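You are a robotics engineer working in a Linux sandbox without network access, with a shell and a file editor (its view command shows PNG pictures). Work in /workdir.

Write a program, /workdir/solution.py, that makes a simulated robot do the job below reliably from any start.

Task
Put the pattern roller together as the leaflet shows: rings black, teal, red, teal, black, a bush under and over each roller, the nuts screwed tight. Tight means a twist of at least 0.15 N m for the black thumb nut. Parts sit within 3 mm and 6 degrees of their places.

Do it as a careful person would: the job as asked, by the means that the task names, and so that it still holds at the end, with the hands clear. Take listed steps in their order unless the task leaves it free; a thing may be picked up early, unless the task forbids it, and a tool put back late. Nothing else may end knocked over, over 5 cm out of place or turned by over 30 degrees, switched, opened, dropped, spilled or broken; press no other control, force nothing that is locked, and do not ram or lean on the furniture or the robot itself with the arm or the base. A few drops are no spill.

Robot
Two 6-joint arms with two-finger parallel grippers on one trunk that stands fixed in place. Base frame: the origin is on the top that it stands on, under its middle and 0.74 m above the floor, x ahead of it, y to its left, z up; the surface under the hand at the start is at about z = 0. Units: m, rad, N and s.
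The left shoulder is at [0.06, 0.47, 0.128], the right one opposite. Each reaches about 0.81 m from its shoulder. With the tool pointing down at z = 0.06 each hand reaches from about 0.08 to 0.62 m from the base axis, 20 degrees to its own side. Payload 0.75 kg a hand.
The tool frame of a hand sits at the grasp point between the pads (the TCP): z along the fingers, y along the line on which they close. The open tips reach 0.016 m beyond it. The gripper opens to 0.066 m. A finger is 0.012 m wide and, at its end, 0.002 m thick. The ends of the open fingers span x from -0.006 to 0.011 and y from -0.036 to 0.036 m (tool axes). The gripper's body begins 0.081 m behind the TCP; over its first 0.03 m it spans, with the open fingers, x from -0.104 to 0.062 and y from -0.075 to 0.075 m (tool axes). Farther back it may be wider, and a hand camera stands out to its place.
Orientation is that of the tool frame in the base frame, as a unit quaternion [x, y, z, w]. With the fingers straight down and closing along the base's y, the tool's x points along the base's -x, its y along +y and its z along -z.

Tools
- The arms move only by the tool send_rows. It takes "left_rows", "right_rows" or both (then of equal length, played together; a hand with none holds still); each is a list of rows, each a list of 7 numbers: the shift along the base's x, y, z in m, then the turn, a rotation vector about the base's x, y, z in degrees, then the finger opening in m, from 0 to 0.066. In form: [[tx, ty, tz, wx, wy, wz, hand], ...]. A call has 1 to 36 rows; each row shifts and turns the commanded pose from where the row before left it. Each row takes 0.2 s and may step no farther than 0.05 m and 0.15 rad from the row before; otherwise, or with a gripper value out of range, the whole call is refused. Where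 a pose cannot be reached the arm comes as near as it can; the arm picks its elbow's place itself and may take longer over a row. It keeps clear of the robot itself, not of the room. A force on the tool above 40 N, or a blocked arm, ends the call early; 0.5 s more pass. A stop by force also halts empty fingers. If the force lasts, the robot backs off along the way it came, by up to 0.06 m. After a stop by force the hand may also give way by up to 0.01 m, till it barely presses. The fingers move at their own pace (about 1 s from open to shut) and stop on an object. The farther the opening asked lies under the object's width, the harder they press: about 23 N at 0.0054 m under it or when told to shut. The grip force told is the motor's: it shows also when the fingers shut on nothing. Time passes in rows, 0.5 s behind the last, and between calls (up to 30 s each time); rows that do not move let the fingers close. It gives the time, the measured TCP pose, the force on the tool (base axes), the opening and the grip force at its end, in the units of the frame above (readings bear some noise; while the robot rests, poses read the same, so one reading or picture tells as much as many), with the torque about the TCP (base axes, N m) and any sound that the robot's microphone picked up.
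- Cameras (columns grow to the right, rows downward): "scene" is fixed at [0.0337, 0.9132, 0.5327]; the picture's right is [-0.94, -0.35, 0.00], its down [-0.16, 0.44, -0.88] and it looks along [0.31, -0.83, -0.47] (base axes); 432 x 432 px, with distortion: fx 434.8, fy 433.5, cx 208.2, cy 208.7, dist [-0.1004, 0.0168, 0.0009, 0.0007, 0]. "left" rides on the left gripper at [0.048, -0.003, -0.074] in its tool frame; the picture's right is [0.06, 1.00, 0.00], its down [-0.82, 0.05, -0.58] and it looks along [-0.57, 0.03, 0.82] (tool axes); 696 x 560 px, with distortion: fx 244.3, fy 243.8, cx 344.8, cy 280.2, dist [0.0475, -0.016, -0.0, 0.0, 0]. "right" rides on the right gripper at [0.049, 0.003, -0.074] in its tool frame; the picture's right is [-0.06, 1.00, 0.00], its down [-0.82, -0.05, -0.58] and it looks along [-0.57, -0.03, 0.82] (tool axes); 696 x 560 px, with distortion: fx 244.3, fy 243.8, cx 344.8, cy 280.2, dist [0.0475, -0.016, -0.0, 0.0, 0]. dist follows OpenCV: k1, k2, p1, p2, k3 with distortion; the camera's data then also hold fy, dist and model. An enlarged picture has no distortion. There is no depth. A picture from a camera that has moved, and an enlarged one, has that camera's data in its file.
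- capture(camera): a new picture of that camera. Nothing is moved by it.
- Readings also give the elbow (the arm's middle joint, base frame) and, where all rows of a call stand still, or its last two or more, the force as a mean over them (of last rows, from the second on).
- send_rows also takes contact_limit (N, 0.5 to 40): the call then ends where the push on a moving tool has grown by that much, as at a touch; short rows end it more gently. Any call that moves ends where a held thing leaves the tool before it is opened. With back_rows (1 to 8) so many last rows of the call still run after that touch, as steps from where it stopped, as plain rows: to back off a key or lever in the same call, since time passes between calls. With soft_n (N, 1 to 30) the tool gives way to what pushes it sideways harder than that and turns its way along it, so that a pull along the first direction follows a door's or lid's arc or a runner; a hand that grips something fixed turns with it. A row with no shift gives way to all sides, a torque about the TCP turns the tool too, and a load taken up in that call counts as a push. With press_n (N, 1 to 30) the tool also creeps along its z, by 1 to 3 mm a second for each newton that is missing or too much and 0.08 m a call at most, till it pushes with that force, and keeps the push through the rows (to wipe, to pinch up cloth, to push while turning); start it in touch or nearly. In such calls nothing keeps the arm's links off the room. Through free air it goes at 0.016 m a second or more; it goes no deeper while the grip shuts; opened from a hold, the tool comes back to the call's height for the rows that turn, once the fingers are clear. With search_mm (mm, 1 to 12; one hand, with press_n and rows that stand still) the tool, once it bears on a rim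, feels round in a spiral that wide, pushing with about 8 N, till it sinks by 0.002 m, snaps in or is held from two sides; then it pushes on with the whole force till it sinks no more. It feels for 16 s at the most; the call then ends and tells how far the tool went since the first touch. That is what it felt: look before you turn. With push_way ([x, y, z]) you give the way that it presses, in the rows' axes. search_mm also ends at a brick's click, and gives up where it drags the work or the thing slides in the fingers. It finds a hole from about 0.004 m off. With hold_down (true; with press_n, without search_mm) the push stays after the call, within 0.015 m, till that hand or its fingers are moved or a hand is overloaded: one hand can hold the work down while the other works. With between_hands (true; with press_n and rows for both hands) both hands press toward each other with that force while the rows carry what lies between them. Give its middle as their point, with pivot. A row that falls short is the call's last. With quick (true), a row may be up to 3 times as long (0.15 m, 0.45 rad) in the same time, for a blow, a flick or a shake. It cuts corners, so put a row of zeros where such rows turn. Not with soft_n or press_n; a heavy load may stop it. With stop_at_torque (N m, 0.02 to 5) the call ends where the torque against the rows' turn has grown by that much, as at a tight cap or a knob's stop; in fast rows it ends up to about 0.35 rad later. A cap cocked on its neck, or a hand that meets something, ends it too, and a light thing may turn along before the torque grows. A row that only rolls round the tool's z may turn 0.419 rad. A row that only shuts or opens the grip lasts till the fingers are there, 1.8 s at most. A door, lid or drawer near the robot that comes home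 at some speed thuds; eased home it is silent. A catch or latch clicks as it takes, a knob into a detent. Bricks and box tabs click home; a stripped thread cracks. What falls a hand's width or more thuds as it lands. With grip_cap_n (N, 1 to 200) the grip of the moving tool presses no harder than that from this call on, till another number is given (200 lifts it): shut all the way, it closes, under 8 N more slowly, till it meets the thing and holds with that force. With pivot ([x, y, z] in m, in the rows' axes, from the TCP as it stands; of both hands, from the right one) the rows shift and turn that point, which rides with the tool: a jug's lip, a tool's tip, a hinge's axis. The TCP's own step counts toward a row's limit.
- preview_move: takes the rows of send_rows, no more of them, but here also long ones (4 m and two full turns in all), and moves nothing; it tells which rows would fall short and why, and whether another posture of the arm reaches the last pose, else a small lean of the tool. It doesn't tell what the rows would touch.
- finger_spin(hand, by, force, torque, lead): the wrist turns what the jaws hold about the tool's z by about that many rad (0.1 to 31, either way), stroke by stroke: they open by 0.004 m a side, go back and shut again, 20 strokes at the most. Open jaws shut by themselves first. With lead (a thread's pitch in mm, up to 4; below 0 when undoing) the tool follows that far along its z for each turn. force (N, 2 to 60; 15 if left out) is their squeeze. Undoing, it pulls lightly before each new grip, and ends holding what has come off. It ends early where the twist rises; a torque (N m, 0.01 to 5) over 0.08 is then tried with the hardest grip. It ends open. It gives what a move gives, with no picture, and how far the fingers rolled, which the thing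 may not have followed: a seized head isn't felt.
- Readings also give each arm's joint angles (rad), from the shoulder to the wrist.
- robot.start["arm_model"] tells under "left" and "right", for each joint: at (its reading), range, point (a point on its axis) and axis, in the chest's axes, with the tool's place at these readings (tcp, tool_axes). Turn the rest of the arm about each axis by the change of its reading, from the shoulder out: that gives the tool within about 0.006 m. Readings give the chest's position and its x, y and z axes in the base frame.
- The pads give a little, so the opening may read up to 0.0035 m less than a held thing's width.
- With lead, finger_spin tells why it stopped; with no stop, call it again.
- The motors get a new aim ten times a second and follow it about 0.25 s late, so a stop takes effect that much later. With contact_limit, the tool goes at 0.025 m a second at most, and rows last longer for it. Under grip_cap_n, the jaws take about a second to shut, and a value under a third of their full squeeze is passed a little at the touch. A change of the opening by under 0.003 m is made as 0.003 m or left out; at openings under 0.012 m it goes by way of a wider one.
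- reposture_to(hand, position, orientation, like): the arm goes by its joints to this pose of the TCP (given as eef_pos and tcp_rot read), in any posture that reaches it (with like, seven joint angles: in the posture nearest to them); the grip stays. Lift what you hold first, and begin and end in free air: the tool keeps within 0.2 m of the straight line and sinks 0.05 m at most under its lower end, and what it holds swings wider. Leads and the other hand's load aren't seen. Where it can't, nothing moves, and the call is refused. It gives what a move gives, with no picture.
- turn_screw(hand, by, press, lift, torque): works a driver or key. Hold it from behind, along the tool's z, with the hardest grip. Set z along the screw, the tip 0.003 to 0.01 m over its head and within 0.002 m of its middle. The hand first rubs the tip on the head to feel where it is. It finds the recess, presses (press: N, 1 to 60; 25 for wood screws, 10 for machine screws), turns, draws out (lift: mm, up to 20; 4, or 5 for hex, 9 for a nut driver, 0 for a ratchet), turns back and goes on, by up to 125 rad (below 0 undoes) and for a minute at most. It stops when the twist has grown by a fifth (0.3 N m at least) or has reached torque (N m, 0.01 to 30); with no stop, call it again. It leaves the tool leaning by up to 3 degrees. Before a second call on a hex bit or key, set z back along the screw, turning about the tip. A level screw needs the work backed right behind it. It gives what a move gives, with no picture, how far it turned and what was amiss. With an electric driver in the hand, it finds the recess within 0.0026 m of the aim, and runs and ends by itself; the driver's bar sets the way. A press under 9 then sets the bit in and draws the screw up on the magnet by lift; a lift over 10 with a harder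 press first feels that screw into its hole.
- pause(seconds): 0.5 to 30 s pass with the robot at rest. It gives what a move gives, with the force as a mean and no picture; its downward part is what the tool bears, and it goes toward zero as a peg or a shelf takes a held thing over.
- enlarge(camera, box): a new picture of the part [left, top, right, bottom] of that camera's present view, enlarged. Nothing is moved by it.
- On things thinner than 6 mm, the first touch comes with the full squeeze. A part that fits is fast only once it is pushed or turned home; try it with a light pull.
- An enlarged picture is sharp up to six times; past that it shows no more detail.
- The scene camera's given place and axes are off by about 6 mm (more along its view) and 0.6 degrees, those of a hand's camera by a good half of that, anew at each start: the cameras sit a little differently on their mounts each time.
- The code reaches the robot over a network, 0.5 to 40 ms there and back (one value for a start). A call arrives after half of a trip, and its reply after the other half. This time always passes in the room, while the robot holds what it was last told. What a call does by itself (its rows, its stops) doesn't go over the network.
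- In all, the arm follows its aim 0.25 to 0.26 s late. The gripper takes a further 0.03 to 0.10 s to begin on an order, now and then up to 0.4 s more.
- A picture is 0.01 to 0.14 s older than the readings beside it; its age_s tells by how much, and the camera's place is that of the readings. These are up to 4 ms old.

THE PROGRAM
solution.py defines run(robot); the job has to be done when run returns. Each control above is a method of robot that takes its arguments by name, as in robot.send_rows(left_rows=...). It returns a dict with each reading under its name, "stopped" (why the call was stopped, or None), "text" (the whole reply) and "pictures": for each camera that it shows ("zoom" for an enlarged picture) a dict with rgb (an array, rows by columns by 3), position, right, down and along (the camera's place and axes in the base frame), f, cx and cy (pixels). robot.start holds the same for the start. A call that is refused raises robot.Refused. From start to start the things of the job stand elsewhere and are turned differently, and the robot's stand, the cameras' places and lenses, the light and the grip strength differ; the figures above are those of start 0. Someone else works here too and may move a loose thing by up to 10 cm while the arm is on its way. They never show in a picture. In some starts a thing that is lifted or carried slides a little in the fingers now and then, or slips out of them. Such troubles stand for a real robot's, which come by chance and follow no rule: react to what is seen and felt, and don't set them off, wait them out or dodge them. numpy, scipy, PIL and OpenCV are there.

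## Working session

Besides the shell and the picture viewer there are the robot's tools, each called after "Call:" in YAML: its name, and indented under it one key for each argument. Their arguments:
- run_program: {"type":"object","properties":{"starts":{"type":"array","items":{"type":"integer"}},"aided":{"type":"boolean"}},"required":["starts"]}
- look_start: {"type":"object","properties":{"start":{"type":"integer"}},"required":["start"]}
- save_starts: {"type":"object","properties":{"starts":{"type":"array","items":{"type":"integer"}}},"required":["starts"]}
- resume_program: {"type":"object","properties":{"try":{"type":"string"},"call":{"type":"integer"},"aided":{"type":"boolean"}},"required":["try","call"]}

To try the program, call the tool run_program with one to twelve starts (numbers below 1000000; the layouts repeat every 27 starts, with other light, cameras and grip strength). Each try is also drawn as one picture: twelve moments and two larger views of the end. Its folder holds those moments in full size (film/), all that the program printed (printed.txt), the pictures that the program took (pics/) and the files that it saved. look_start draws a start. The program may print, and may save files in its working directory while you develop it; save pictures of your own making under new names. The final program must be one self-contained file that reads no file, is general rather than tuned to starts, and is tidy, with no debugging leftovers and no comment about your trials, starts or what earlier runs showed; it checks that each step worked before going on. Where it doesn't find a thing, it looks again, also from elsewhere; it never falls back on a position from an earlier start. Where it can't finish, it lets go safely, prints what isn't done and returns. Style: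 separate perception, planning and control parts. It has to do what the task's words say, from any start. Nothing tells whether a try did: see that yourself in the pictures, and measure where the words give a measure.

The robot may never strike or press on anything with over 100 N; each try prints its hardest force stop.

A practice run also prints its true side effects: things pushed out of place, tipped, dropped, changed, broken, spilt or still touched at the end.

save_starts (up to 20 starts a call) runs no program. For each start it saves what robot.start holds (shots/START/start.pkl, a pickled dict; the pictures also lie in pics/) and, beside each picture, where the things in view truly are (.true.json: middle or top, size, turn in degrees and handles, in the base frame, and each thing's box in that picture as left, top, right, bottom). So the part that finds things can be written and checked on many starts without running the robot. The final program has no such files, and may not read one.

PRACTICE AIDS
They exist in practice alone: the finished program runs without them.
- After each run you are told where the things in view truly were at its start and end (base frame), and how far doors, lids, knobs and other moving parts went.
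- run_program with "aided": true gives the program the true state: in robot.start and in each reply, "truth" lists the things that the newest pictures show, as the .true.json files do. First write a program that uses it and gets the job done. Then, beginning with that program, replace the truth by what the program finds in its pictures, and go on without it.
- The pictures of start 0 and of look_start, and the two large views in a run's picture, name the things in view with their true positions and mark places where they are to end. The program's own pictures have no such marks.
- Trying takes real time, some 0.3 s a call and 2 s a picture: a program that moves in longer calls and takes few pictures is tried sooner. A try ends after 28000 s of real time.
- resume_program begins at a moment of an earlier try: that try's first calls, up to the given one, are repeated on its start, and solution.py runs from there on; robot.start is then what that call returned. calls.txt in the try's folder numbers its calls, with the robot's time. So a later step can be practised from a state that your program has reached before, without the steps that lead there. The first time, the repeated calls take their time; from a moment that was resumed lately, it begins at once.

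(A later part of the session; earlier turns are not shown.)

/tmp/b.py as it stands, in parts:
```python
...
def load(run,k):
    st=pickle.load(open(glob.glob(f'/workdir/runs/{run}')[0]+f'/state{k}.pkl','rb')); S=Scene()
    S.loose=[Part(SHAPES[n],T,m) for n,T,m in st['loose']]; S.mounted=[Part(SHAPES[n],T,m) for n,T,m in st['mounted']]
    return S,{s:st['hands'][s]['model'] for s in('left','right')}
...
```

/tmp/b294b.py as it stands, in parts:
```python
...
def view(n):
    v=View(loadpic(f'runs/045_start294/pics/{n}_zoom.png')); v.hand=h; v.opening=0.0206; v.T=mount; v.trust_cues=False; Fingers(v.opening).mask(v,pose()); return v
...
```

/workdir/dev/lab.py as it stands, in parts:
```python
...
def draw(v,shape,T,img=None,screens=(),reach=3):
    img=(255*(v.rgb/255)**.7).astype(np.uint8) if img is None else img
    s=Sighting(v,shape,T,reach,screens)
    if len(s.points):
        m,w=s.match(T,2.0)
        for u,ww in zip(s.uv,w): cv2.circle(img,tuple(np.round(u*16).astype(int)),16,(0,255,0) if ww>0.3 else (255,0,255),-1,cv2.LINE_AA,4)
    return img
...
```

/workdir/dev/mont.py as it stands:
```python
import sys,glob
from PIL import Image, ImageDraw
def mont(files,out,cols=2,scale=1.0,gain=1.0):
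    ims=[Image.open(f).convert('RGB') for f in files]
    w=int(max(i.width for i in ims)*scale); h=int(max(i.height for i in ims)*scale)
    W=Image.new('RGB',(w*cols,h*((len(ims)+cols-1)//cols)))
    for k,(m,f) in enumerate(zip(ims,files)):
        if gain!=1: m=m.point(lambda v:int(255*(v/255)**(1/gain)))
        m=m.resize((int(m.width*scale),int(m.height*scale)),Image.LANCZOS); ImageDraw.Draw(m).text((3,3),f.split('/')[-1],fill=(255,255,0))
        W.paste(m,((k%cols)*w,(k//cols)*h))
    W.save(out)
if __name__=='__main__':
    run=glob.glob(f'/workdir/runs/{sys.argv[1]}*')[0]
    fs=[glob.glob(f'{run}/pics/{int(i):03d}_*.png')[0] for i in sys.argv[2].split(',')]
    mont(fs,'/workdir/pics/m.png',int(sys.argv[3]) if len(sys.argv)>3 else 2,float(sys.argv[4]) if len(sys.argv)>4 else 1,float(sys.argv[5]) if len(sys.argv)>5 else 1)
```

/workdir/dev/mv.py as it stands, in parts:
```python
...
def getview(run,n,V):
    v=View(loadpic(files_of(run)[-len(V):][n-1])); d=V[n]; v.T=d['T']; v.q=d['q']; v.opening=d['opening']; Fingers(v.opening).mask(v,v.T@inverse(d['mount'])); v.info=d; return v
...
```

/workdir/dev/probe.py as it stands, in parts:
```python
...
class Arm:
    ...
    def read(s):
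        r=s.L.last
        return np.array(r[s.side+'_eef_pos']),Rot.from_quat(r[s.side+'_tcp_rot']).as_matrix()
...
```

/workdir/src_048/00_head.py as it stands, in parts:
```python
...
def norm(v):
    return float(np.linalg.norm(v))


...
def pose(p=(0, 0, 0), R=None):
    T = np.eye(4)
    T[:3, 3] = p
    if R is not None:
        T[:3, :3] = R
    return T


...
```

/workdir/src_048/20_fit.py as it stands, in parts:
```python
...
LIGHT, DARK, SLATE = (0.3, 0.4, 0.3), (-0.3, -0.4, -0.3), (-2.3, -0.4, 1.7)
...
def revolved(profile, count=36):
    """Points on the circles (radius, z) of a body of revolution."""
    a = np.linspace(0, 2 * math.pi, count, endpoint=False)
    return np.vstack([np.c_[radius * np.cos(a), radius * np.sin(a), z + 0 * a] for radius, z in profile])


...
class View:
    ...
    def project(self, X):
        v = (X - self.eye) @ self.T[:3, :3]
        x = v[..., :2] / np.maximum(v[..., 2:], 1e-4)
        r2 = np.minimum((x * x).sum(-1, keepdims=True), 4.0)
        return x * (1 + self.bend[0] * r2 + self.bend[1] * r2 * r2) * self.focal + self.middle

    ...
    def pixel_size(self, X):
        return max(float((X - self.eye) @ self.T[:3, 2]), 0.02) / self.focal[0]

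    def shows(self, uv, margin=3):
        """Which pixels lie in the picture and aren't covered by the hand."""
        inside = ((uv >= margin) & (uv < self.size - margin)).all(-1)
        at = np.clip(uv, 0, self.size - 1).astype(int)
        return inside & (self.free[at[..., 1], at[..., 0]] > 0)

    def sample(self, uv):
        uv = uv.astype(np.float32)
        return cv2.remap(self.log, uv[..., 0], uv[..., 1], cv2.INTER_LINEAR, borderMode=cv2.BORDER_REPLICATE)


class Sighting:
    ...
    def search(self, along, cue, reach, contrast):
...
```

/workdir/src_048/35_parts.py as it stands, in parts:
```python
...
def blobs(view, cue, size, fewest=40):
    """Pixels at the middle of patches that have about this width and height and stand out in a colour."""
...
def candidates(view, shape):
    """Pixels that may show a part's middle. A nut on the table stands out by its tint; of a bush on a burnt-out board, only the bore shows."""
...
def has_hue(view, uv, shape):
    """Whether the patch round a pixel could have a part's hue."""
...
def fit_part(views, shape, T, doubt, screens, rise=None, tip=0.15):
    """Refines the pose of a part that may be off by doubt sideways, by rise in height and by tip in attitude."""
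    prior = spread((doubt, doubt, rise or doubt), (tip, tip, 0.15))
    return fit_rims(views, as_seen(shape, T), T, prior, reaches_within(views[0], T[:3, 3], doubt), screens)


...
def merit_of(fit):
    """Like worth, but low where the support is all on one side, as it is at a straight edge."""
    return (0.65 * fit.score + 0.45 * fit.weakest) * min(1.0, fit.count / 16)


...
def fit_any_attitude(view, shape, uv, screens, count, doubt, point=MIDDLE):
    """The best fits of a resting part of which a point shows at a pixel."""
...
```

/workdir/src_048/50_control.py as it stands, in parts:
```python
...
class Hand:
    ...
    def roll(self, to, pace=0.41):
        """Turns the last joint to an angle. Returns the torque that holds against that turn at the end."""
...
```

```bash
cd /workdir; grep -H "left the tool" runs/0{3[1-9],40,44,45,46,48}_*/{out,printed}.txt 2>/dev/null | cut -c1-130; echo; for d in runs/04{4,8}_*; do echo -n "${d:5} "; awk '/== side plate/{f=1} /step 12 call/{f=0} f' $d/out.txt | grep -E " plan | grip | held " | head -4 | sed 's/^ *[0-9]* p[0-9]* //' | tr '\n' '|' | cut -c1-230; echo; done
```

```text
runs/031_start141/out.txt:handle, square post: the right arm was held up: stopped in row 6 (right hand): the held thing left the t
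runs/031_start153/out.txt:thumb nut, square post: the right wrist was held up: stopped in row 1 (right hand): the held thing left 
runs/031_start153/out.txt:thumb nut, square post: the right wrist was held up: stopped in row 1 (right hand): the held thing left 
runs/032_start136/out.txt:lab.Trouble: the right wrist was held up: stopped in row 21 (right hand): the held thing left the tool; 
runs/033_start165/out.txt:handle, square post: the right arm was held up: stopped in row 5 (right hand): the held thing left the t
runs/033_start168/out.txt:thumb nut, end rod: the left wrist was held up: stopped in row 1 (left hand): the held thing left the to
runs/034_start158/out.txt:going over the nuts: the left wrist was held up: stopped in row 1 (left hand): the held thing left the t
runs/035_start196/out.txt:thumb nut, square post: the right wrist was held up: stopped in row 7 (right hand): the held thing left 
runs/039_start33/out.txt:side plate, middle rod: the left arm was held up: stopped in row 4 (left hand): the held thing left the t
runs/038_start220/printed.txt:side plate, middle rod: the right arm was held up: stopped in row 10 (right hand): the held thing le
runs/040_start41/out.txt:thumb nut, end rod: the left wrist was held up: stopped in row 6 (left hand): the held thing left the too
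runs/044_start122/out.txt:thumb nut, middle rod: the left wrist was held up: stopped in row 1 (left hand): the held thing left the
runs/044_start122/out.txt:going over the nuts: the left wrist was held up: stopped in row 1 (left hand): the held thing left the t
runs/044_start122/out.txt:going over the nuts: the left wrist was held up: stopped in row 1 (left hand): the held thing left the t
runs/044_start122/out.txt:going over the nuts: the left wrist was held up: stopped in row 1 (left hand): the held thing left the t
runs/045_start276/printed.txt:white bush, middle rod: the left arm was held up: stopped in row 35 (left hand): the held thing left
runs/045_start315/printed.txt:side plate, middle rod: the right arm was held up: stopped in row 5 (right hand): the held thing lef
runs/048_start331/out.txt:side plate, middle rod: the right arm was held up: stopped in row 5 (right hand): the held thing left th
runs/048_start337/out.txt:side plate, middle rod: the right arm was held up: stopped in row 4 (right hand): the held thing left th
runs/048_start337/out.txt:thumb nut, square post: the right wrist was held up: stopped in row 18 (right hand): the held thing left
runs/048_start337/out.txt:thumb nut, square post: the right wrist was held up: stopped in row 1 (right hand): the held thing left 
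runs/048_start337/out.txt:thumb nut, square post: the right wrist was held up: stopped in row 1 (right hand): the held thing left 

044_start104 plan left 0.050 [-0.3  0.  -1. ] 0.053 0.022|grip 39.00 31.40|held 0.80 280 [0.2 0.1 0.2] [ 0.4 -0.1 -0.2]|held 0.75 282 [ 0.  -0.2  0. ] [-0.1 -0.1  0.1]|

044_start109 plan right 0.15 [-0.4  0.  -0.9] 0.053 0.022|grip 39.00 32.90|held 0.84 298 [-0.3 -0.  -0. ] [-0.1 -0.2  0.1]|held 0.81 300 [ 0.1  0.  -0.1] [-0.6 -0.1  0.4]|

044_start113 plan right 0.15 [-0.4  0.  -0.9] 0.053 0.022|grip 39.00 32.40|held 0.75 290 [-0.3 -0.  -0.2] [ 0.1 -0.1  0. ]|held 0.71 292 [ 0.   0.1 -0.2] [-0.9 -0.2  0.5]|

044_start118 plan right 0.17 [-0.4  0.  -0.9] 0.053 0.022|grip 39.10 33.50|held 0.88 302 [-0.9 -0.   0.3] [-0.2 -0.2  0.1]|held 0.83 303 [ 0.  0. -0.] [-0.4 -0.1  0.2]|

044_start122 plan right 0.18 [-0.4  0.  -0.9] 0.053 0.022|grip 39.20 21.10|held 0.88 298 [-0.3 -0.  -0.1] [ 0.1 -0.   0.2]|held 0.85 297 [-0.  0.  0.] [-0.3 -0.2  0.1]|

044_start124 plan right 0.15 [-0.4  0.  -0.9] 0.053 0.022|grip 39.30 21.50|held 0.75 302 [-0.3 -0.  -0. ] [-0.2 -0.1  0.2]|held 0.70 302 [-0.   0.1 -0.1] [-0.7 -0.2  0.3]|

044_start127 plan right 0.20 [-0.5  0.  -0.9] 0.053 0.022|grip 38.90 32.80|held 0.86 312 [-0.3  0.1  0.2] [0.1 0.  0.9]|held 0.83 270 [ 0.  -0.1  0. ] [-0.1 -0.   0.2]|

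044_start129 plan left 0.050 [-0.3  0.  -1. ] 0.053 0.022|grip 39.00 32.90|held 0.83 281 [0.1 0.2 0.2] [ 0.3 -0.1 -0.1]|held 0.77 282 [ 0.  -0.2 -0.1] [0.3 0.  0. ]|

044_start133 plan right 0.14 [-0.4  0.  -0.9] 0.053 0.022|grip 39.00 32.10|held 0.82 309 [-1.4 -0.   0.3] [ 0.2 -0.7  0.1]|held 0.79 310 [-0.   0.   0.1] [-0.2 -0.2  0.1]|

044_start85 plan right 0.16 [-0.4  0.  -0.9] 0.053 0.022|grip 39.20 20.10|held 0.78 299 [-0.2 -0.  -0. ] [-0.6 -0.1  0.2]|held 0.74 299 [-0.1  0.1 -0.1] [-0.9 -0.2  0.4]|

044_start89 plan right 0.15 [-0.4  0.  -0.9] 0.053 0.022|grip 39.20 28.20|held 0.86 298 [-0.2  0.1  0.5] [0.  0.1 0.2]|held 0.81 297 [-0.1  0.1  0.2] [ 0.  -0.3 -0.1]|

044_start92 plan right 0.20 [-0.5  0.  -0.9] 0.053 0.022|grip 39.00 29.40|held 0.80 300 [-0.9  0.   0.6] [ 0.3 -0.1  0.5]|held 0.76 298 [-0.1  0.  -0.1] [-0.7 -0.2  0.4]|

048_start321 plan left 0.050 [-0.3  0.  -1. ] 0.053 0.022|grip 39.10 32.70|held 0.87 284 [-0.1  0.1  0.3] [ 0.2 -0.1 -0.1]|held 0.81 282 [ 0.1 -0.1  0. ] [0.3 0.  0. ]|

048_start325 plan right 0.15 [-0.4  0.  -0.9] 0.053 0.022|grip 39.00 32.90|held 0.81 299 [ 0.1 -0.1 -0.2] [-0.4 -0.   0.2]|held 0.78 299 [-0.1  0.1  0. ] [-0.2 -0.2  0.1]|

048_start327 plan right 0.18 [-0.4  0.  -0.9] 0.053 0.022|grip 39.00 30.90|held 0.81 301 [-0.4  0.   0. ] [-0.2 -0.3  0.1]|held 0.79 261 [ 0.  -0.2  0.1] [ 0.3 -0.2  0.1]|

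048_start331 plan right 0.17 [-0.4  0.  -0.9] 0.053 0.022|grip 39.10 30.00|held 0.85 303 [-1.5  0.   0.3] [ 0.4 -0.6 -0. ]|side plate, middle rod: the right arm was held up: stopped in row 5 (right hand): the held thing left the tool; the comm

048_start333 plan right 0.20 [-0.5  0.  -0.9] 0.053 0.022|grip 39.00 24.90|held 0.78 320 [-1.  -0.   0.3] [ 0.3 -0.3  0.1]|held 0.78 281 [-0.  -0.2  0.1] [ 0.4 -0.2 -0. ]|

048_start337 plan right 0.17 [-0.4  0.  -0.9] 0.053 0.022|grip 39.30 21.10|held 0.83 298 [ 0.  -0.   0.1] [-0.2 -0.   0.8]|side plate, middle rod: the right arm was held up: stopped in row 4 (right hand): the held thing left the tool; the comm

048_start339 plan right 0.14 [-0.4  0.  -0.9] 0.053 0.022|grip 39.00 33.00|held 0.81 298 [-0.1 -0.   0. ] [-0.1 -0.1  0.1]|held 0.75 298 [-0.1  0.1  0.1] [-0.2 -0.3  0. ]|

048_start341 plan right 0.19 [-0.4  0.  -0.9] 0.053 0.022|grip 38.90 33.10|held 0.81 298 [-0.4 -0.1  0.1] [ 0.1 -0.1  0.3]|held 0.81 264 [-0.  -0.2  0.1] [ 0.5 -0.2 -0. ]|

048_start344 plan right 0.16 [-0.4  0.  -0.9] 0.053 0.022|grip 39.10 23.30|held 0.80 303 [-2.   0.1 -0.8] [ 0.6 -0.5  0.1]|held 0.79 301 [-0.   0.1 -0. ] [-0.4 -0.2  0.1]|

048_start346 plan right 0.15 [-0.4  0.  -0.9] 0.053 0.022|grip 38.80 32.70|held 0.84 311 [-1.1  0.1  0.4] [ 0.2 -0.2  0.5]|held 0.80 311 [-0.  0.  0.] [-0.2 -0.2  0.1]|

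048_start347 plan right 0.20 [-0.5  0.  -0.9] 0.053 0.022|grip 39.00 29.60|held 0.82 306 [-1.2 -0.   0.1] [ 0.3 -0.4  0.2]|held 0.83 302 [-0.   0.  -0.1] [-0.5 -0.2  0.4]|

048_start349 plan right 0.14 [-0.4  0.  -0.9] 0.053 0.022|grip 39.10 33.50|held 0.80 294 [-0.9  0.   0.4] [ 0.3 -0.4  0.1]|held 0.75 291 [ 0.1  0.  -0.2] [-0.7 -0.2  0.4]|
```

```bash
cd /workdir; cat > /tmp/slides.py <<'E'
import glob,re,numpy as np
# shift of the part in the fingers between the look after the lift and the next one
for d in sorted(glob.glob('/workdir/runs/04[048]_*')):
    name=None; n=0; out=[]
    for l in open(d+'/out.txt'):
        m=re.search(r'== (.*)',l)
        if m: name=m[1]
        if ' grip ' in l: n=0
        m=re.search(r' held ([\d.]+) \d+ \[(.*?)\] \[(.*?)\]',l)
        if m:
            n+=1; s=np.array(m[2].split(),float); r=np.array(m[3].split(),float)
            if n>=2 and (np.linalg.norm(s)>2 or np.linalg.norm(r)>5): out.append(f'{name}: n{n} sc{m[1]} {s} {r}')
    if out: print(d[-12:],*out,sep='\n    ')
E
python /tmp/slides.py; python dev/mv.py 048_start325 2,3,4,5,6,7,8,9,10 3 0.62 >/dev/null; cp pics/m.png pics/m1.png
```

```text
/040_start40
    side plate middle rod: n2 sc0.78 [ 1.8 -0.2  3.3] [ 1.5 -0.3 -0.2]
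/040_start41
    black ring end rod: n2 sc0.79 [ 1.7 -0.   2.2] [-1.5 -0.4 -2.4]
    thumb nut middle rod: n3 sc0.40 [-1.4  0.6  3.1] [ 0.7  6.  -1.2]
    thumb nut end rod: n2 sc0.60 [-1.3  0.1 -0.8] [ -0.6 -11.1  -0.4]
    thumb nut square post: n2 sc0.82 [-1.3  0.   1.8] [-0.7 -3.4 -0.2]
/040_start44
    thumb nut square post: n3 sc0.64 [-2.  -0.2 -0. ] [-0.5 -1.2  0.2]
044_start104
    white bush middle rod: n2 sc0.56 [0.  0.  2.4] [ 0.2 -0.4  0. ]
    thumb nut square post: n2 sc0.87 [ 0.2 -0.3  2.2] [-0.8  0.9 -1.5]
/044_start85
    red ring end rod: n2 sc0.77 [-0.  -0.1  2.7] [ 0.2 -0.   1.5]
    thumb nut end rod: n3 sc0.57 [ 1.1 -0.2 -1.8] [1.1 1.6 0.4]
048_start325
    black ring end rod: n2 sc0.83 [ 0.  -0.   2.8] [-0.4 -0.3  0.3]
048_start331
    thumb nut square post: n3 sc0.60 [-1.1 -0.   1.7] [-0.4 -0.5  0.2]
048_start333
    red ring end rod: n2 sc0.75 [0.2 0.  3.4] [-0.   0.3  0.1]
048_start346
    foam roller middle rod: n2 sc0.56 [3.  0.9 3. ] [-1.1  3.2  0.8]
```

View /workdir/pics/m1.png

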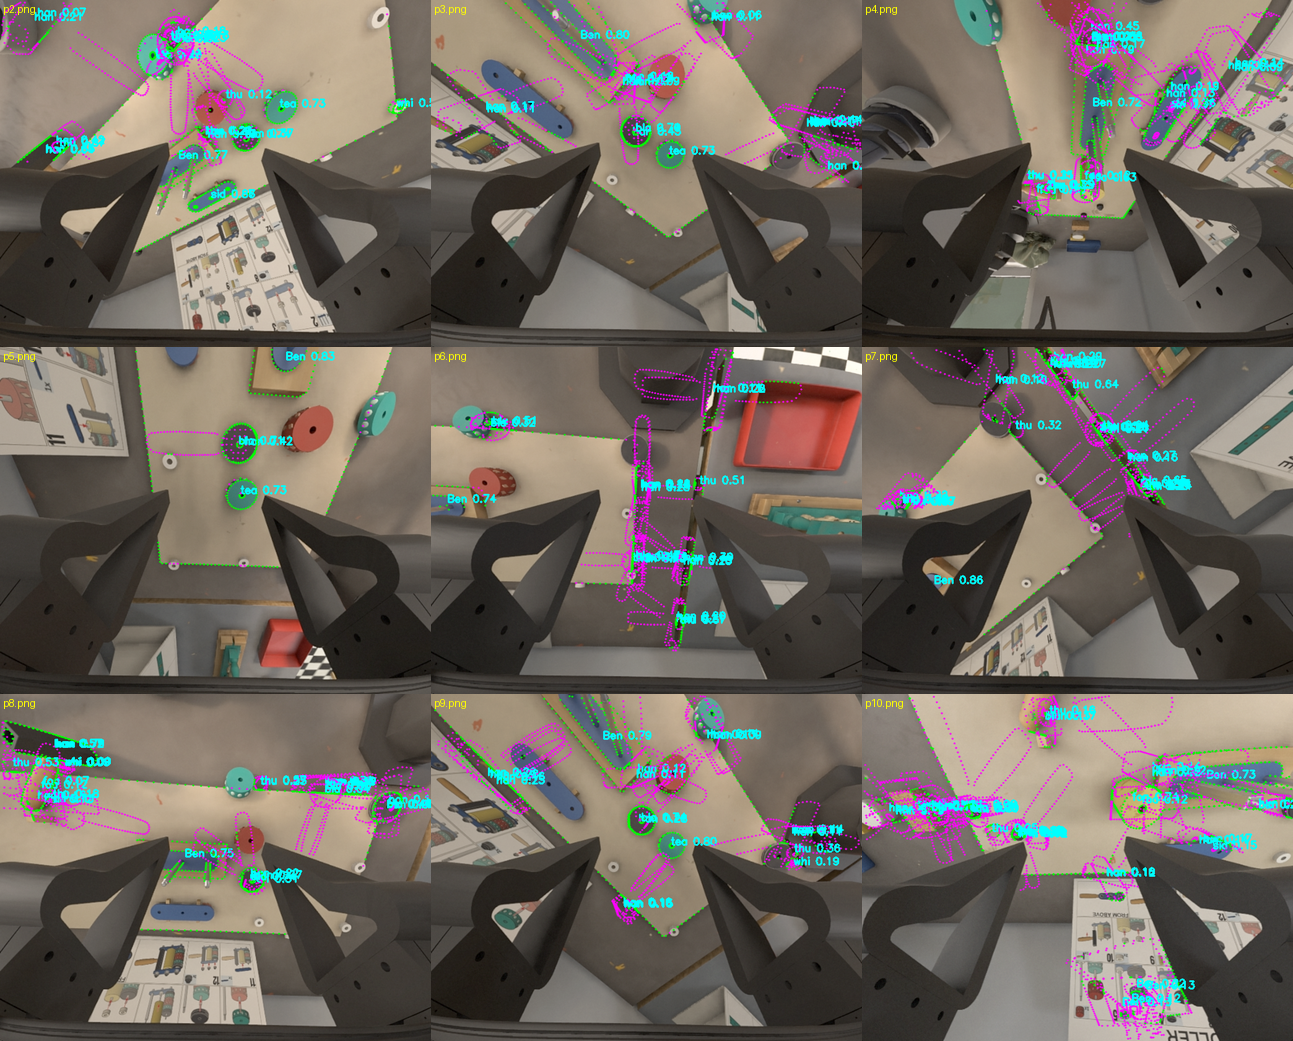

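```bash
cd /workdir; cat > /tmp/r325.py <<'E'
import sys; sys.path.insert(0,'/workdir/dev')
from mv import *
run='/workdir/runs/048_start325'; V,F=pickle.load(open(run+'/views.pkl','rb')); P=np.array([-.1245,.3968,.0205])
for n in list(range(1,19))+list(range(62,91)):
    v=getview(run,n,V); uv=v.project(P)
    if v.size[0]!=696 or not v.shows(uv[None],15)[0] or norm(P-v.eye)>.5: continue
    c=candidates(v,BLACK_RING); d=[norm(x-uv) for x in c]; k=int(np.argmin(d)) if d else None
    f=fit_part([v],BLACK_RING,pose(P),3*MM,[])
    s=''
    if d and d[k]<40:
        fits=fit_any_attitude(v,BLACK_RING,c[k],[],4,4*MM); s='hue %s any %s'%(has_hue(v,c[k],BLACK_RING),[round(merit_of(x),2) for x in fits[:3]])
    print(n,V[n]['side'],uv.round(),'dist %.2f'%norm(P-v.eye),'px/mm %.2f'%(MM/v.pixel_size(P)),'blob',d and round(d[k],1),'fit %.2f merit %.2f'%(f.score,merit_of(f)),s)
E
python /tmp/r325.py
```

```text
3 left [573. 252.] dist 0.41 px/mm 0.81 blob 100.1 fit 0.67 merit 0.63 
6 left [329. 169.] dist 0.33 px/mm 0.82 blob 107.4 fit 0.77 merit 0.78 
7 left [217. 119.] dist 0.36 px/mm 0.87 blob 63.9 fit 0.63 merit 0.61 
8 left [619. 182.] dist 0.47 px/mm 0.79 blob 6.8 fit 0.72 merit 0.73 hue True any [np.float64(0.42), np.float64(0.31), np.float64(0.15)]
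9 left [556. 262.] dist 0.43 px/mm 0.74 blob 97.4 fit 0.66 merit 0.63 
62 left [471. 213.] dist 0.33 px/mm 0.84 blob 9.3 fit 0.61 merit 0.59 hue True any [np.float64(0.36), np.float64(0.19), np.float64(0.16)]
63 left [548.  65.] dist 0.39 px/mm 0.98 blob 340.5 fit 0.69 merit 0.70 
66 left [181. 147.] dist 0.34 px/mm 0.93 blob 30.4 fit 0.65 merit 0.62 hue True any [np.float64(0.22), np.float64(0.12), np.float64(0.09)]
67 left [343. 246.] dist 0.30 px/mm 0.83 blob 86.0 fit 0.68 merit 0.65 
68 left [291. 474.] dist 0.49 px/mm 0.64 blob 55.8 fit 0.74 merit 0.71 
75 left [459. 116.] dist 0.36 px/mm 0.87 blob 102.1 fit 0.61 merit 0.60 
76 left [485. 230.] dist 0.37 px/mm 0.77 blob 7.0 fit 0.62 merit 0.59 hue True any [np.float64(0.41), np.float64(0.32), np.float64(0.1)]
77 left [455.  91.] dist 0.36 px/mm 0.89 blob 44.9 fit 0.63 merit 0.59 
80 left [402. 191.] dist 0.33 px/mm 0.81 blob 101.1 fit 0.65 merit 0.61 
81 left [358. 365.] dist 0.38 px/mm 0.68 blob 28.7 fit 0.62 merit 0.62 hue True any [np.float64(0.1), np.float64(0.11), np.float64(0.09)]
89 left [460. 225.] dist 0.33 px/mm 0.82 blob 2.5 fit 0.65 merit 0.66 hue True any [np.float64(0.66), np.float64(0.5), np.float64(0.22)]
90 left [343. 213.] dist 0.15 px/mm 1.65 blob 197.4 fit 0.66 merit 0.65 
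```

```bash
cd /workdir; grep -n "SLATE\|^DARK\|DARK," src/20_fit.py | head; cat > dev/ring_off.py <<'E'
"per-view detection of black rings near the board's edge in the survey pictures"
import sys,re; sys.path.insert(0,'/workdir/dev')
from mv import *
def cases():
    for run in sorted(glob.glob('/workdir/runs/04[0478]_*')):
        txt=open(run+'/out.txt').read(); m=re.search(r'p(\d+) step 0',txt)
        if not m: continue
        seen=[]
        for e in re.finditer(r'examine black ring \[\((0\.[6-9]\d*), (\d+)\).*\] \[(.*?)\]',txt):
            P=np.array(e[3].split(),float)*MM
            if (np.abs(P[:2]-BOARD.centre[:2])-BOARD.half[:2]).max()>-.03 and all(norm(P-Q)>.01 for Q in seen): seen.append(P); yield run,int(m[1]),P,int(e[2])
def found(v,cs,P):
    uv=v.project(P); near=[c for c in cs if norm(c-uv)*v.pixel_size(P)<.03 and has_hue(v,c,BLACK_RING)]
    fits=[f for c in near for f in fit_any_attitude(v,BLACK_RING,c,[],4,4*MM)[:4]]
    return any(merit_of(f)>.44 and norm(v.project(f.T[:3,3])-uv)*v.pixel_size(P)<.005 for f in fits)
if __name__=='__main__':
    ways={'now':lambda v:candidates(v,BLACK_RING),'slate':lambda v:blobs(v,SLATE,(BLACK_RING.width,BLACK_RING.height))}
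    for run,n0,P,tilt in cases():
        V,F=pickle.load(open(run+'/views.pkl','rb')); tot=0; hit={k:0 for k in ways}; num={k:0 for k in ways}
        for n in range(1,min(n0,20)+1):
            v=getview(run,n,V)
            if not v.shows(v.project(P)[None],20)[0] or norm(P-v.eye)>.5: continue
            tot+=1
            for k,w in ways.items(): cs=w(v); hit[k]+=found(v,cs,P); num[k]+=len(cs)
        print(run[-12:],P/MM,tilt,'views',tot,hit,num)
E
timeout 550 python dev/ring_off.py
```

```text
9:LIGHT, DARK, SLATE = (0.3, 0.4, 0.3), (-0.3, -0.4, -0.3), (-2.3, -0.4, 1.7)
/040_start39 [-85.1 379.4  22.1] 0 views 4 {'now': 2, 'slate': 3} {'now': 42, 'slate': 42}
/040_start41 [-120.2  -81.4   21.7] 0 views 7 {'now': 0, 'slate': 0} {'now': 89, 'slate': 72}
/040_start42 [-119.5  -39.7   22.9] 1 views 8 {'now': 0, 'slate': 0} {'now': 114, 'slate': 107}
/040_start43 [163.7 320.8  22.1] 0 views 7 {'now': 6, 'slate': 6} {'now': 94, 'slate': 85}
/040_start44 [-142.2  336.4   22.1] 0 views 4 {'now': 3, 'slate': 3} {'now': 38, 'slate': 29}
/040_start44 [-127.6  318.2   22.1] 0 views 4 {'now': 0, 'slate': 0} {'now': 38, 'slate': 29}
/040_start46 [-124.6  386.5   22.8] 1 views 6 {'now': 1, 'slate': 3} {'now': 64, 'slate': 70}
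/040_start49 [-119.2  -40.1   22.6] 1 views 8 {'now': 0, 'slate': 0} {'now': 92, 'slate': 99}
/040_start49 [-124.9  367.1   22.8] 0 views 5 {'now': 2, 'slate': 3} {'now': 50, 'slate': 53}
/040_start53 [-149.1  346.1   20.9] 29 views 6 {'now': 3, 'slate': 3} {'now': 52, 'slate': 68}
044_start104 [-118.1  -60.8   22.9] 1 views 8 {'now': 0, 'slate': 0} {'now': 98, 'slate': 94}
044_start109 [-119.8  -39.2   22.6] 1 views 7 {'now': 0, 'slate': 0} {'now': 80, 'slate': 89}
044_start113 [  5.6 404.2  20.6] 29 views 4 {'now': 2, 'slate': 3} {'now': 47, 'slate': 46}
044_start118 [-57.6 398.2  22.5] 0 views 5 {'now': 4, 'slate': 5} {'now': 76, 'slate': 73}
044_start122 [-119.5  -79.2   22.6] 0 views 9 {'now': 0, 'slate': 0} {'now': 115, 'slate': 107}
044_start124 [164.4 321.4  22.2] 0 views 7 {'now': 6, 'slate': 6} {'now': 82, 'slate': 87}
044_start127 [-119.7  -40.1   22.3] 1 views 8 {'now': 0, 'slate': 0} {'now': 96, 'slate': 77}
044_start127 [-124.3  386.    22.1] 0 views 4 {'now': 2, 'slate': 2} {'now': 45, 'slate': 41}
044_start129 [-117.8 -138.9   21.7] 1 views 8 {'now': 0, 'slate': 0} {'now': 106, 'slate': 81}
044_start133 [ 90.1 371.3  22.5] 0 views 7 {'now': 6, 'slate': 7} {'now': 90, 'slate': 83}
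/044_start85 [-118.   371.4   22.2] 0 views 6 {'now': 5, 'slate': 6} {'now': 59, 'slate': 63}
/044_start89 [-128.5  340.3   21.5] 0 views 5 {'now': 5, 'slate': 5} {'now': 56, 'slate': 46}
/047_start10 [-120.3   79.8   22.7] 1 views 9 {'now': 0, 'slate': 0} {'now': 103, 'slate': 96}
/047_start10 [-57.8 397.5  22.2] 0 views 6 {'now': 5, 'slate': 5} {'now': 73, 'slate': 73}
047_start139 [-117.5  370.7   22.1] 4 views 6 {'now': 5, 'slate': 6} {'now': 48, 'slate': 54}
/047_start15 [-120.7  -41.1   22.4] 1 views 9 {'now': 0, 'slate': 0} {'now': 122, 'slate': 104}
/047_start26 [-149.   346.1   21.6] 30 views 5 {'now': 3, 'slate': 3} {'now': 45, 'slate': 49}
s/047_start3 [-120.6  378.3   22.7] 0 views 6 {'now': 3, 'slate': 6} {'now': 58, 'slate': 61}
/047_start33 [-64.7 395.3  22.6] 1 views 4 {'now': 1, 'slate': 3} {'now': 60, 'slate': 64}
/047_start44 [-142.1  336.3   22.2] 0 views 6 {'now': 3, 'slate': 4} {'now': 63, 'slate': 61}
s/047_start7 [  0.5 389.2  22.3] 1 views 6 {'now': 6, 'slate': 6} {'now': 77, 'slate': 73}
048_start325 [-124.5  396.8   22.9] 1 views 5 {'now': 0, 'slate': 1} {'now': 49, 'slate': 54}
048_start327 [-120.1  -39.4   22.5] 1 views 9 {'now': 0, 'slate': 0} {'now': 116, 'slate': 111}
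048_start327 [-121.   378.1   22. ] 1 views 4 {'now': 2, 'slate': 4} {'now': 27, 'slate': 37}
048_start331 [  0.4 389.4  23. ] 0 views 5 {'now': 5, 'slate': 5} {'now': 52, 'slate': 48}
048_start333 [198.9 379.1  17.5] 21 views 6 {'now': 5, 'slate': 6} {'now': 62, 'slate': 60}
048_start341 [-141.5  336.    22.2] 1 views 6 {'now': 3, 'slate': 3} {'now': 63, 'slate': 66}
048_start346 [-124.7  367.    22.8] 0 views 4 {'now': 3, 'slate': 3} {'now': 45, 'slate': 38}
048_start349 [ 90.3 370.8  22.6] 0 views 7 {'now': 7, 'slate': 7} {'now': 84, 'slate': 82}
```

```bash
cd /workdir; cat > /tmp/circ.py <<'E'
import sys; sys.path.insert(0,'/workdir/dev')
from ring_off import *
def rims(view, shape, level, count=3, step=1.5*MM):
    """Pixels at the middle of upright parts on a level, by the circles that their tops draw."""
    low, high = WORK_AREA.centre - WORK_AREA.half, WORK_AREA.centre + WORK_AREA.half
    X = np.stack(np.meshgrid(np.arange(low[0], high[0], step), np.arange(low[1], high[1], step), level + shape.height), -1)[:, :, 0]
    uv = view.project(X)
    flat, shown = view.sample(uv), view.shows(uv) & ((X - view.eye) @ view.T[:3, 2] > 0.05)
    slopes = [cv2.Sobel(flat, -1, *axis) / 4 * shown[..., None] for axis in ((1, 0), (0, 1))]
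    votes = 0
    for way in revolved([(1, 0)], 32):
        slope = np.abs(way[0] * slopes[0] + way[1] * slopes[1]).max(-1) - 0.5*np.abs(way[1] * slopes[0] - way[0] * slopes[1]).max(-1)
        vote = cv2.dilate(np.clip(slope/0.06,0,1).astype(np.float32),np.ones((2,2)))
        votes = votes + np.roll(vote, -np.round(way[1::-1] * shape.radius / step).astype(int), (0, 1)) / 32
    peaks = np.argwhere((votes == cv2.dilate(votes, np.ones((15, 15)))) & (votes > 0.5))
    peaks = sorted(peaks, key=lambda at: -votes[tuple(at)])
    return [(view.project(X[tuple(at)] - shape.height / 2 * EZ), votes[tuple(at)]) for at in peaks]
for run,n0,P,tilt in cases():
    if P[1]<.2: continue
    V,F=pickle.load(open(run+'/views.pkl','rb')); out=[]
    for n in range(1,min(n0,20)+1):
        v=getview(run,n,V)
        if not v.shows(v.project(P)[None],20)[0] or norm(P-v.eye)>.5: continue
        t=time.process_time(); r=rims(v,BLACK_RING,BOARD_TOP); t=time.process_time()-t
        r=[x for x in r if has_hue(v,x[0],BLACK_RING)]
        k=[(i,x[1]) for i,x in enumerate(r) if norm(x[0]-v.project(P))*v.pixel_size(P)<.006]
        out.append('%s/%d%s'%('%d:%.2f'%k[0] if k else '-',len(r),'+' if found(v,[x[0] for x in r[:4]],P) else ''))
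    print(run[-12:],P/MM,tilt,*out,'cpu %.2f'%t)
E
timeout 550 python /tmp/circ.py
```

```text
/040_start39 [-85.1 379.4  22.1] 0 -/31 0:1.00/34+ 0:1.00/36+ 0:1.00/41+ cpu 0.79
/040_start43 [163.7 320.8  22.1] 0 0:1.00/120+ 23:1.00/136 16:0.86/82 19:1.00/159 18:1.00/138 -/168 20:1.00/137 cpu 0.80
/040_start44 [-142.2  336.4   22.1] 0 18:1.00/62 0:1.00/38+ -/31 17:1.00/61 cpu 0.79
/040_start44 [-127.6  318.2   22.1] 0 -/62 -/38 -/31 -/61 cpu 0.79
/040_start46 [-124.6  386.5   22.8] 1 12:1.00/115 0:1.00/106+ 0:1.00/129+ 15:1.00/166 25:0.84/128 0:1.00/124+ cpu 0.84
/040_start49 [-124.9  367.1   22.8] 0 14:1.00/70 0:1.00/40+ 15:1.00/106 11:1.00/49 0:1.00/46+ cpu 0.82
/040_start53 [-149.1  346.1   20.9] 29 -/46 0:1.00/38+ -/49 -/63+ -/61 0:1.00/30+ cpu 0.81
044_start113 [  5.6 404.2  20.6] 29 -/47 -/34 0:1.00/76+ 25:1.00/106 cpu 0.81
044_start118 [-57.6 398.2  22.5] 0 10:1.00/55 3:0.88/66+ 0:1.00/81+ 16:1.00/127 4:0.84/72 cpu 0.81
044_start124 [164.4 321.4  22.2] 0 0:1.00/91+ 27:1.00/122 17:1.00/68 25:1.00/112 22:1.00/127 27:0.91/144 30:1.00/110 cpu 0.81
044_start127 [-124.3  386.    22.1] 0 18:1.00/80 0:1.00/50+ 0:1.00/59+ 9:1.00/42 cpu 0.80
044_start133 [ 90.1 371.3  22.5] 0 19:1.00/89 15:1.00/72 14:1.00/69 0:1.00/52+ 21:1.00/117 17:1.00/73 0:1.00/56+ cpu 0.80
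/044_start85 [-118.   371.4   22.2] 0 2:1.00/81+ 0:1.00/68+ 0:1.00/91+ 23:1.00/118 16:1.00/90 0:1.00/73+ cpu 0.83
/044_start89 [-128.5  340.3   21.5] 0 23:1.00/118 0:1.00/100+ 23:1.00/170 6:1.00/90 0:1.00/59+ cpu 0.80
/047_start10 [-57.8 397.5  22.2] 0 19:0.74/40 2:0.84/54+ 0:1.00/77+ 22:1.00/120 2:0.84/52+ -/11 cpu 0.79
047_start139 [-117.5  370.7   22.1] 4 12:1.00/51 10:1.00/49 19:1.00/77 21:1.00/60 0:1.00/36+ 2:1.00/55+ cpu 0.80
/047_start26 [-149.   346.1   21.6] 30 -/59 0:1.00/48+ -/58+ -/107 0:1.00/50+ cpu 0.82
s/047_start3 [-120.6  378.3   22.7] 0 10:1.00/66 0:1.00/41+ 14:1.00/96 15:1.00/92 7:1.00/39 0:1.00/41+ cpu 0.81
/047_start33 [-64.7 395.3  22.6] 1 31:0.69/70 0:1.00/79+ 27:1.00/138 25:1.00/124 cpu 0.80
/047_start44 [-142.1  336.3   22.2] 0 16:1.00/54 0:1.00/36+ 0:1.00/53+ 0:1.00/67+ 17:1.00/61 0:1.00/42+ cpu 0.76
s/047_start7 [  0.5 389.2  22.3] 1 -/115 12:1.00/72 -/74 0:1.00/94+ 12:1.00/145 -/74 cpu 0.79
048_start325 [-124.5  396.8   22.9] 1 15:1.00/67 0:1.00/48+ 0:1.00/54+ 26:1.00/105 17:1.00/58 cpu 0.79
048_start327 [-121.   378.1   22. ] 1 13:1.00/80 0:1.00/42+ 0:1.00/46+ 7:0.99/26 cpu 0.79
048_start331 [  0.4 389.4  23. ] 0 -/105 11:1.00/92 0:1.00/92+ 0:1.00/109+ 0:0.94/80+ cpu 0.80
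048_start333 [198.9 379.1  17.5] 21 -/59 16:1.00/59 -/29 0:0.99/29+ 0:1.00/58+ 17:1.00/111 cpu 0.78
048_start341 [-141.5  336.    22.2] 1 22:1.00/140 0:1.00/128+ 0:1.00/130+ 0:1.00/144+ 21:1.00/248 -/50 cpu 0.79
048_start346 [-124.7  367.    22.8] 0 11:1.00/59 0:1.00/45+ 0:1.00/48+ 1:1.00/45+ cpu 0.78
048_start349 [ 90.3 370.8  22.6] 0 21:1.00/89 19:1.00/97 15:1.00/62 0:1.00/65+ 0:1.00/80+ 21:1.00/83 0:1.00/69+ cpu 0.75
```

```bash
cd /workdir; ls; wc -l src/*; diff -r src src_048 && echo same; cat dev/build.py
```

```text
data
dev
final.py
pics
runs
shots
sol_038.py
sol_044.py
solution.py
src
src_038
src_043
src_044
src_048
start0
   182 src/00_head.py
   155 src/10_arm.py
   256 src/20_fit.py
   268 src/25_shapes.py
    88 src/30_sight.py
   341 src/35_parts.py
   220 src/40_plan.py
   235 src/45_grasp.py
   218 src/50_control.py
   682 src/60_job.py
  2645 total
same
"""src/*.py -> a self-contained program (default /workdir/final.py); reports unused names."""
import ast,glob,re,sys
out=sys.argv[1] if len(sys.argv)>1 else '/workdir/final.py'
text=''.join(open(f).read() for f in sorted(glob.glob('/workdir/src/[0-6]*.py')))
lines=[l for l in text.split('\n') if not l.strip().startswith('note(')]
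text='\n'.join(lines)
tree=ast.parse(text)
# assignments of a call to a local that is never read become plain calls
drop=[]
for fn in ast.walk(tree):
    if isinstance(fn,ast.FunctionDef):
        read={n.id for n in ast.walk(fn) if isinstance(n,ast.Name) and isinstance(n.ctx,ast.Load)}
        for n in ast.walk(fn):
            if isinstance(n,ast.Assign) and len(n.targets)==1 and isinstance(n.targets[0],ast.Name) and n.targets[0].id not in read:
                drop.append((n.lineno,n.targets[0].id,isinstance(n.value,ast.Call)))
for ln,name,call in drop:
    print('unused local',name,'line',ln,':',lines[ln-1].strip()[:90])
    if call: lines[ln-1]=lines[ln-1].replace(name+' = ','',1)
text='\n'.join(lines)
text=re.sub(r'\n{4,}','\n\n\n',text).rstrip()+'\n'
tree=ast.parse(text); words=re.findall(r'[A-Za-z_]\w*',text)
for n in ast.walk(tree):
    names=[n.name] if isinstance(n,(ast.FunctionDef,ast.ClassDef)) else [n.id] if isinstance(n,ast.Name) and isinstance(n.ctx,ast.Store) else [n.attr] if isinstance(n,ast.Attribute) and isinstance(n.ctx,ast.Store) else [n.arg] if isinstance(n,ast.arg) else []
    for name in names:
        if words.count(name)<2 and name not in('run','_') and not name.startswith('__'): print('only once:',name,'line',n.lineno)
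assert 'note(' not in text.replace('note_lost(','')
print('lines',text.count('\n'),'longest',max(map(len,text.split('\n'))))
open(out,'w').write(text)
```

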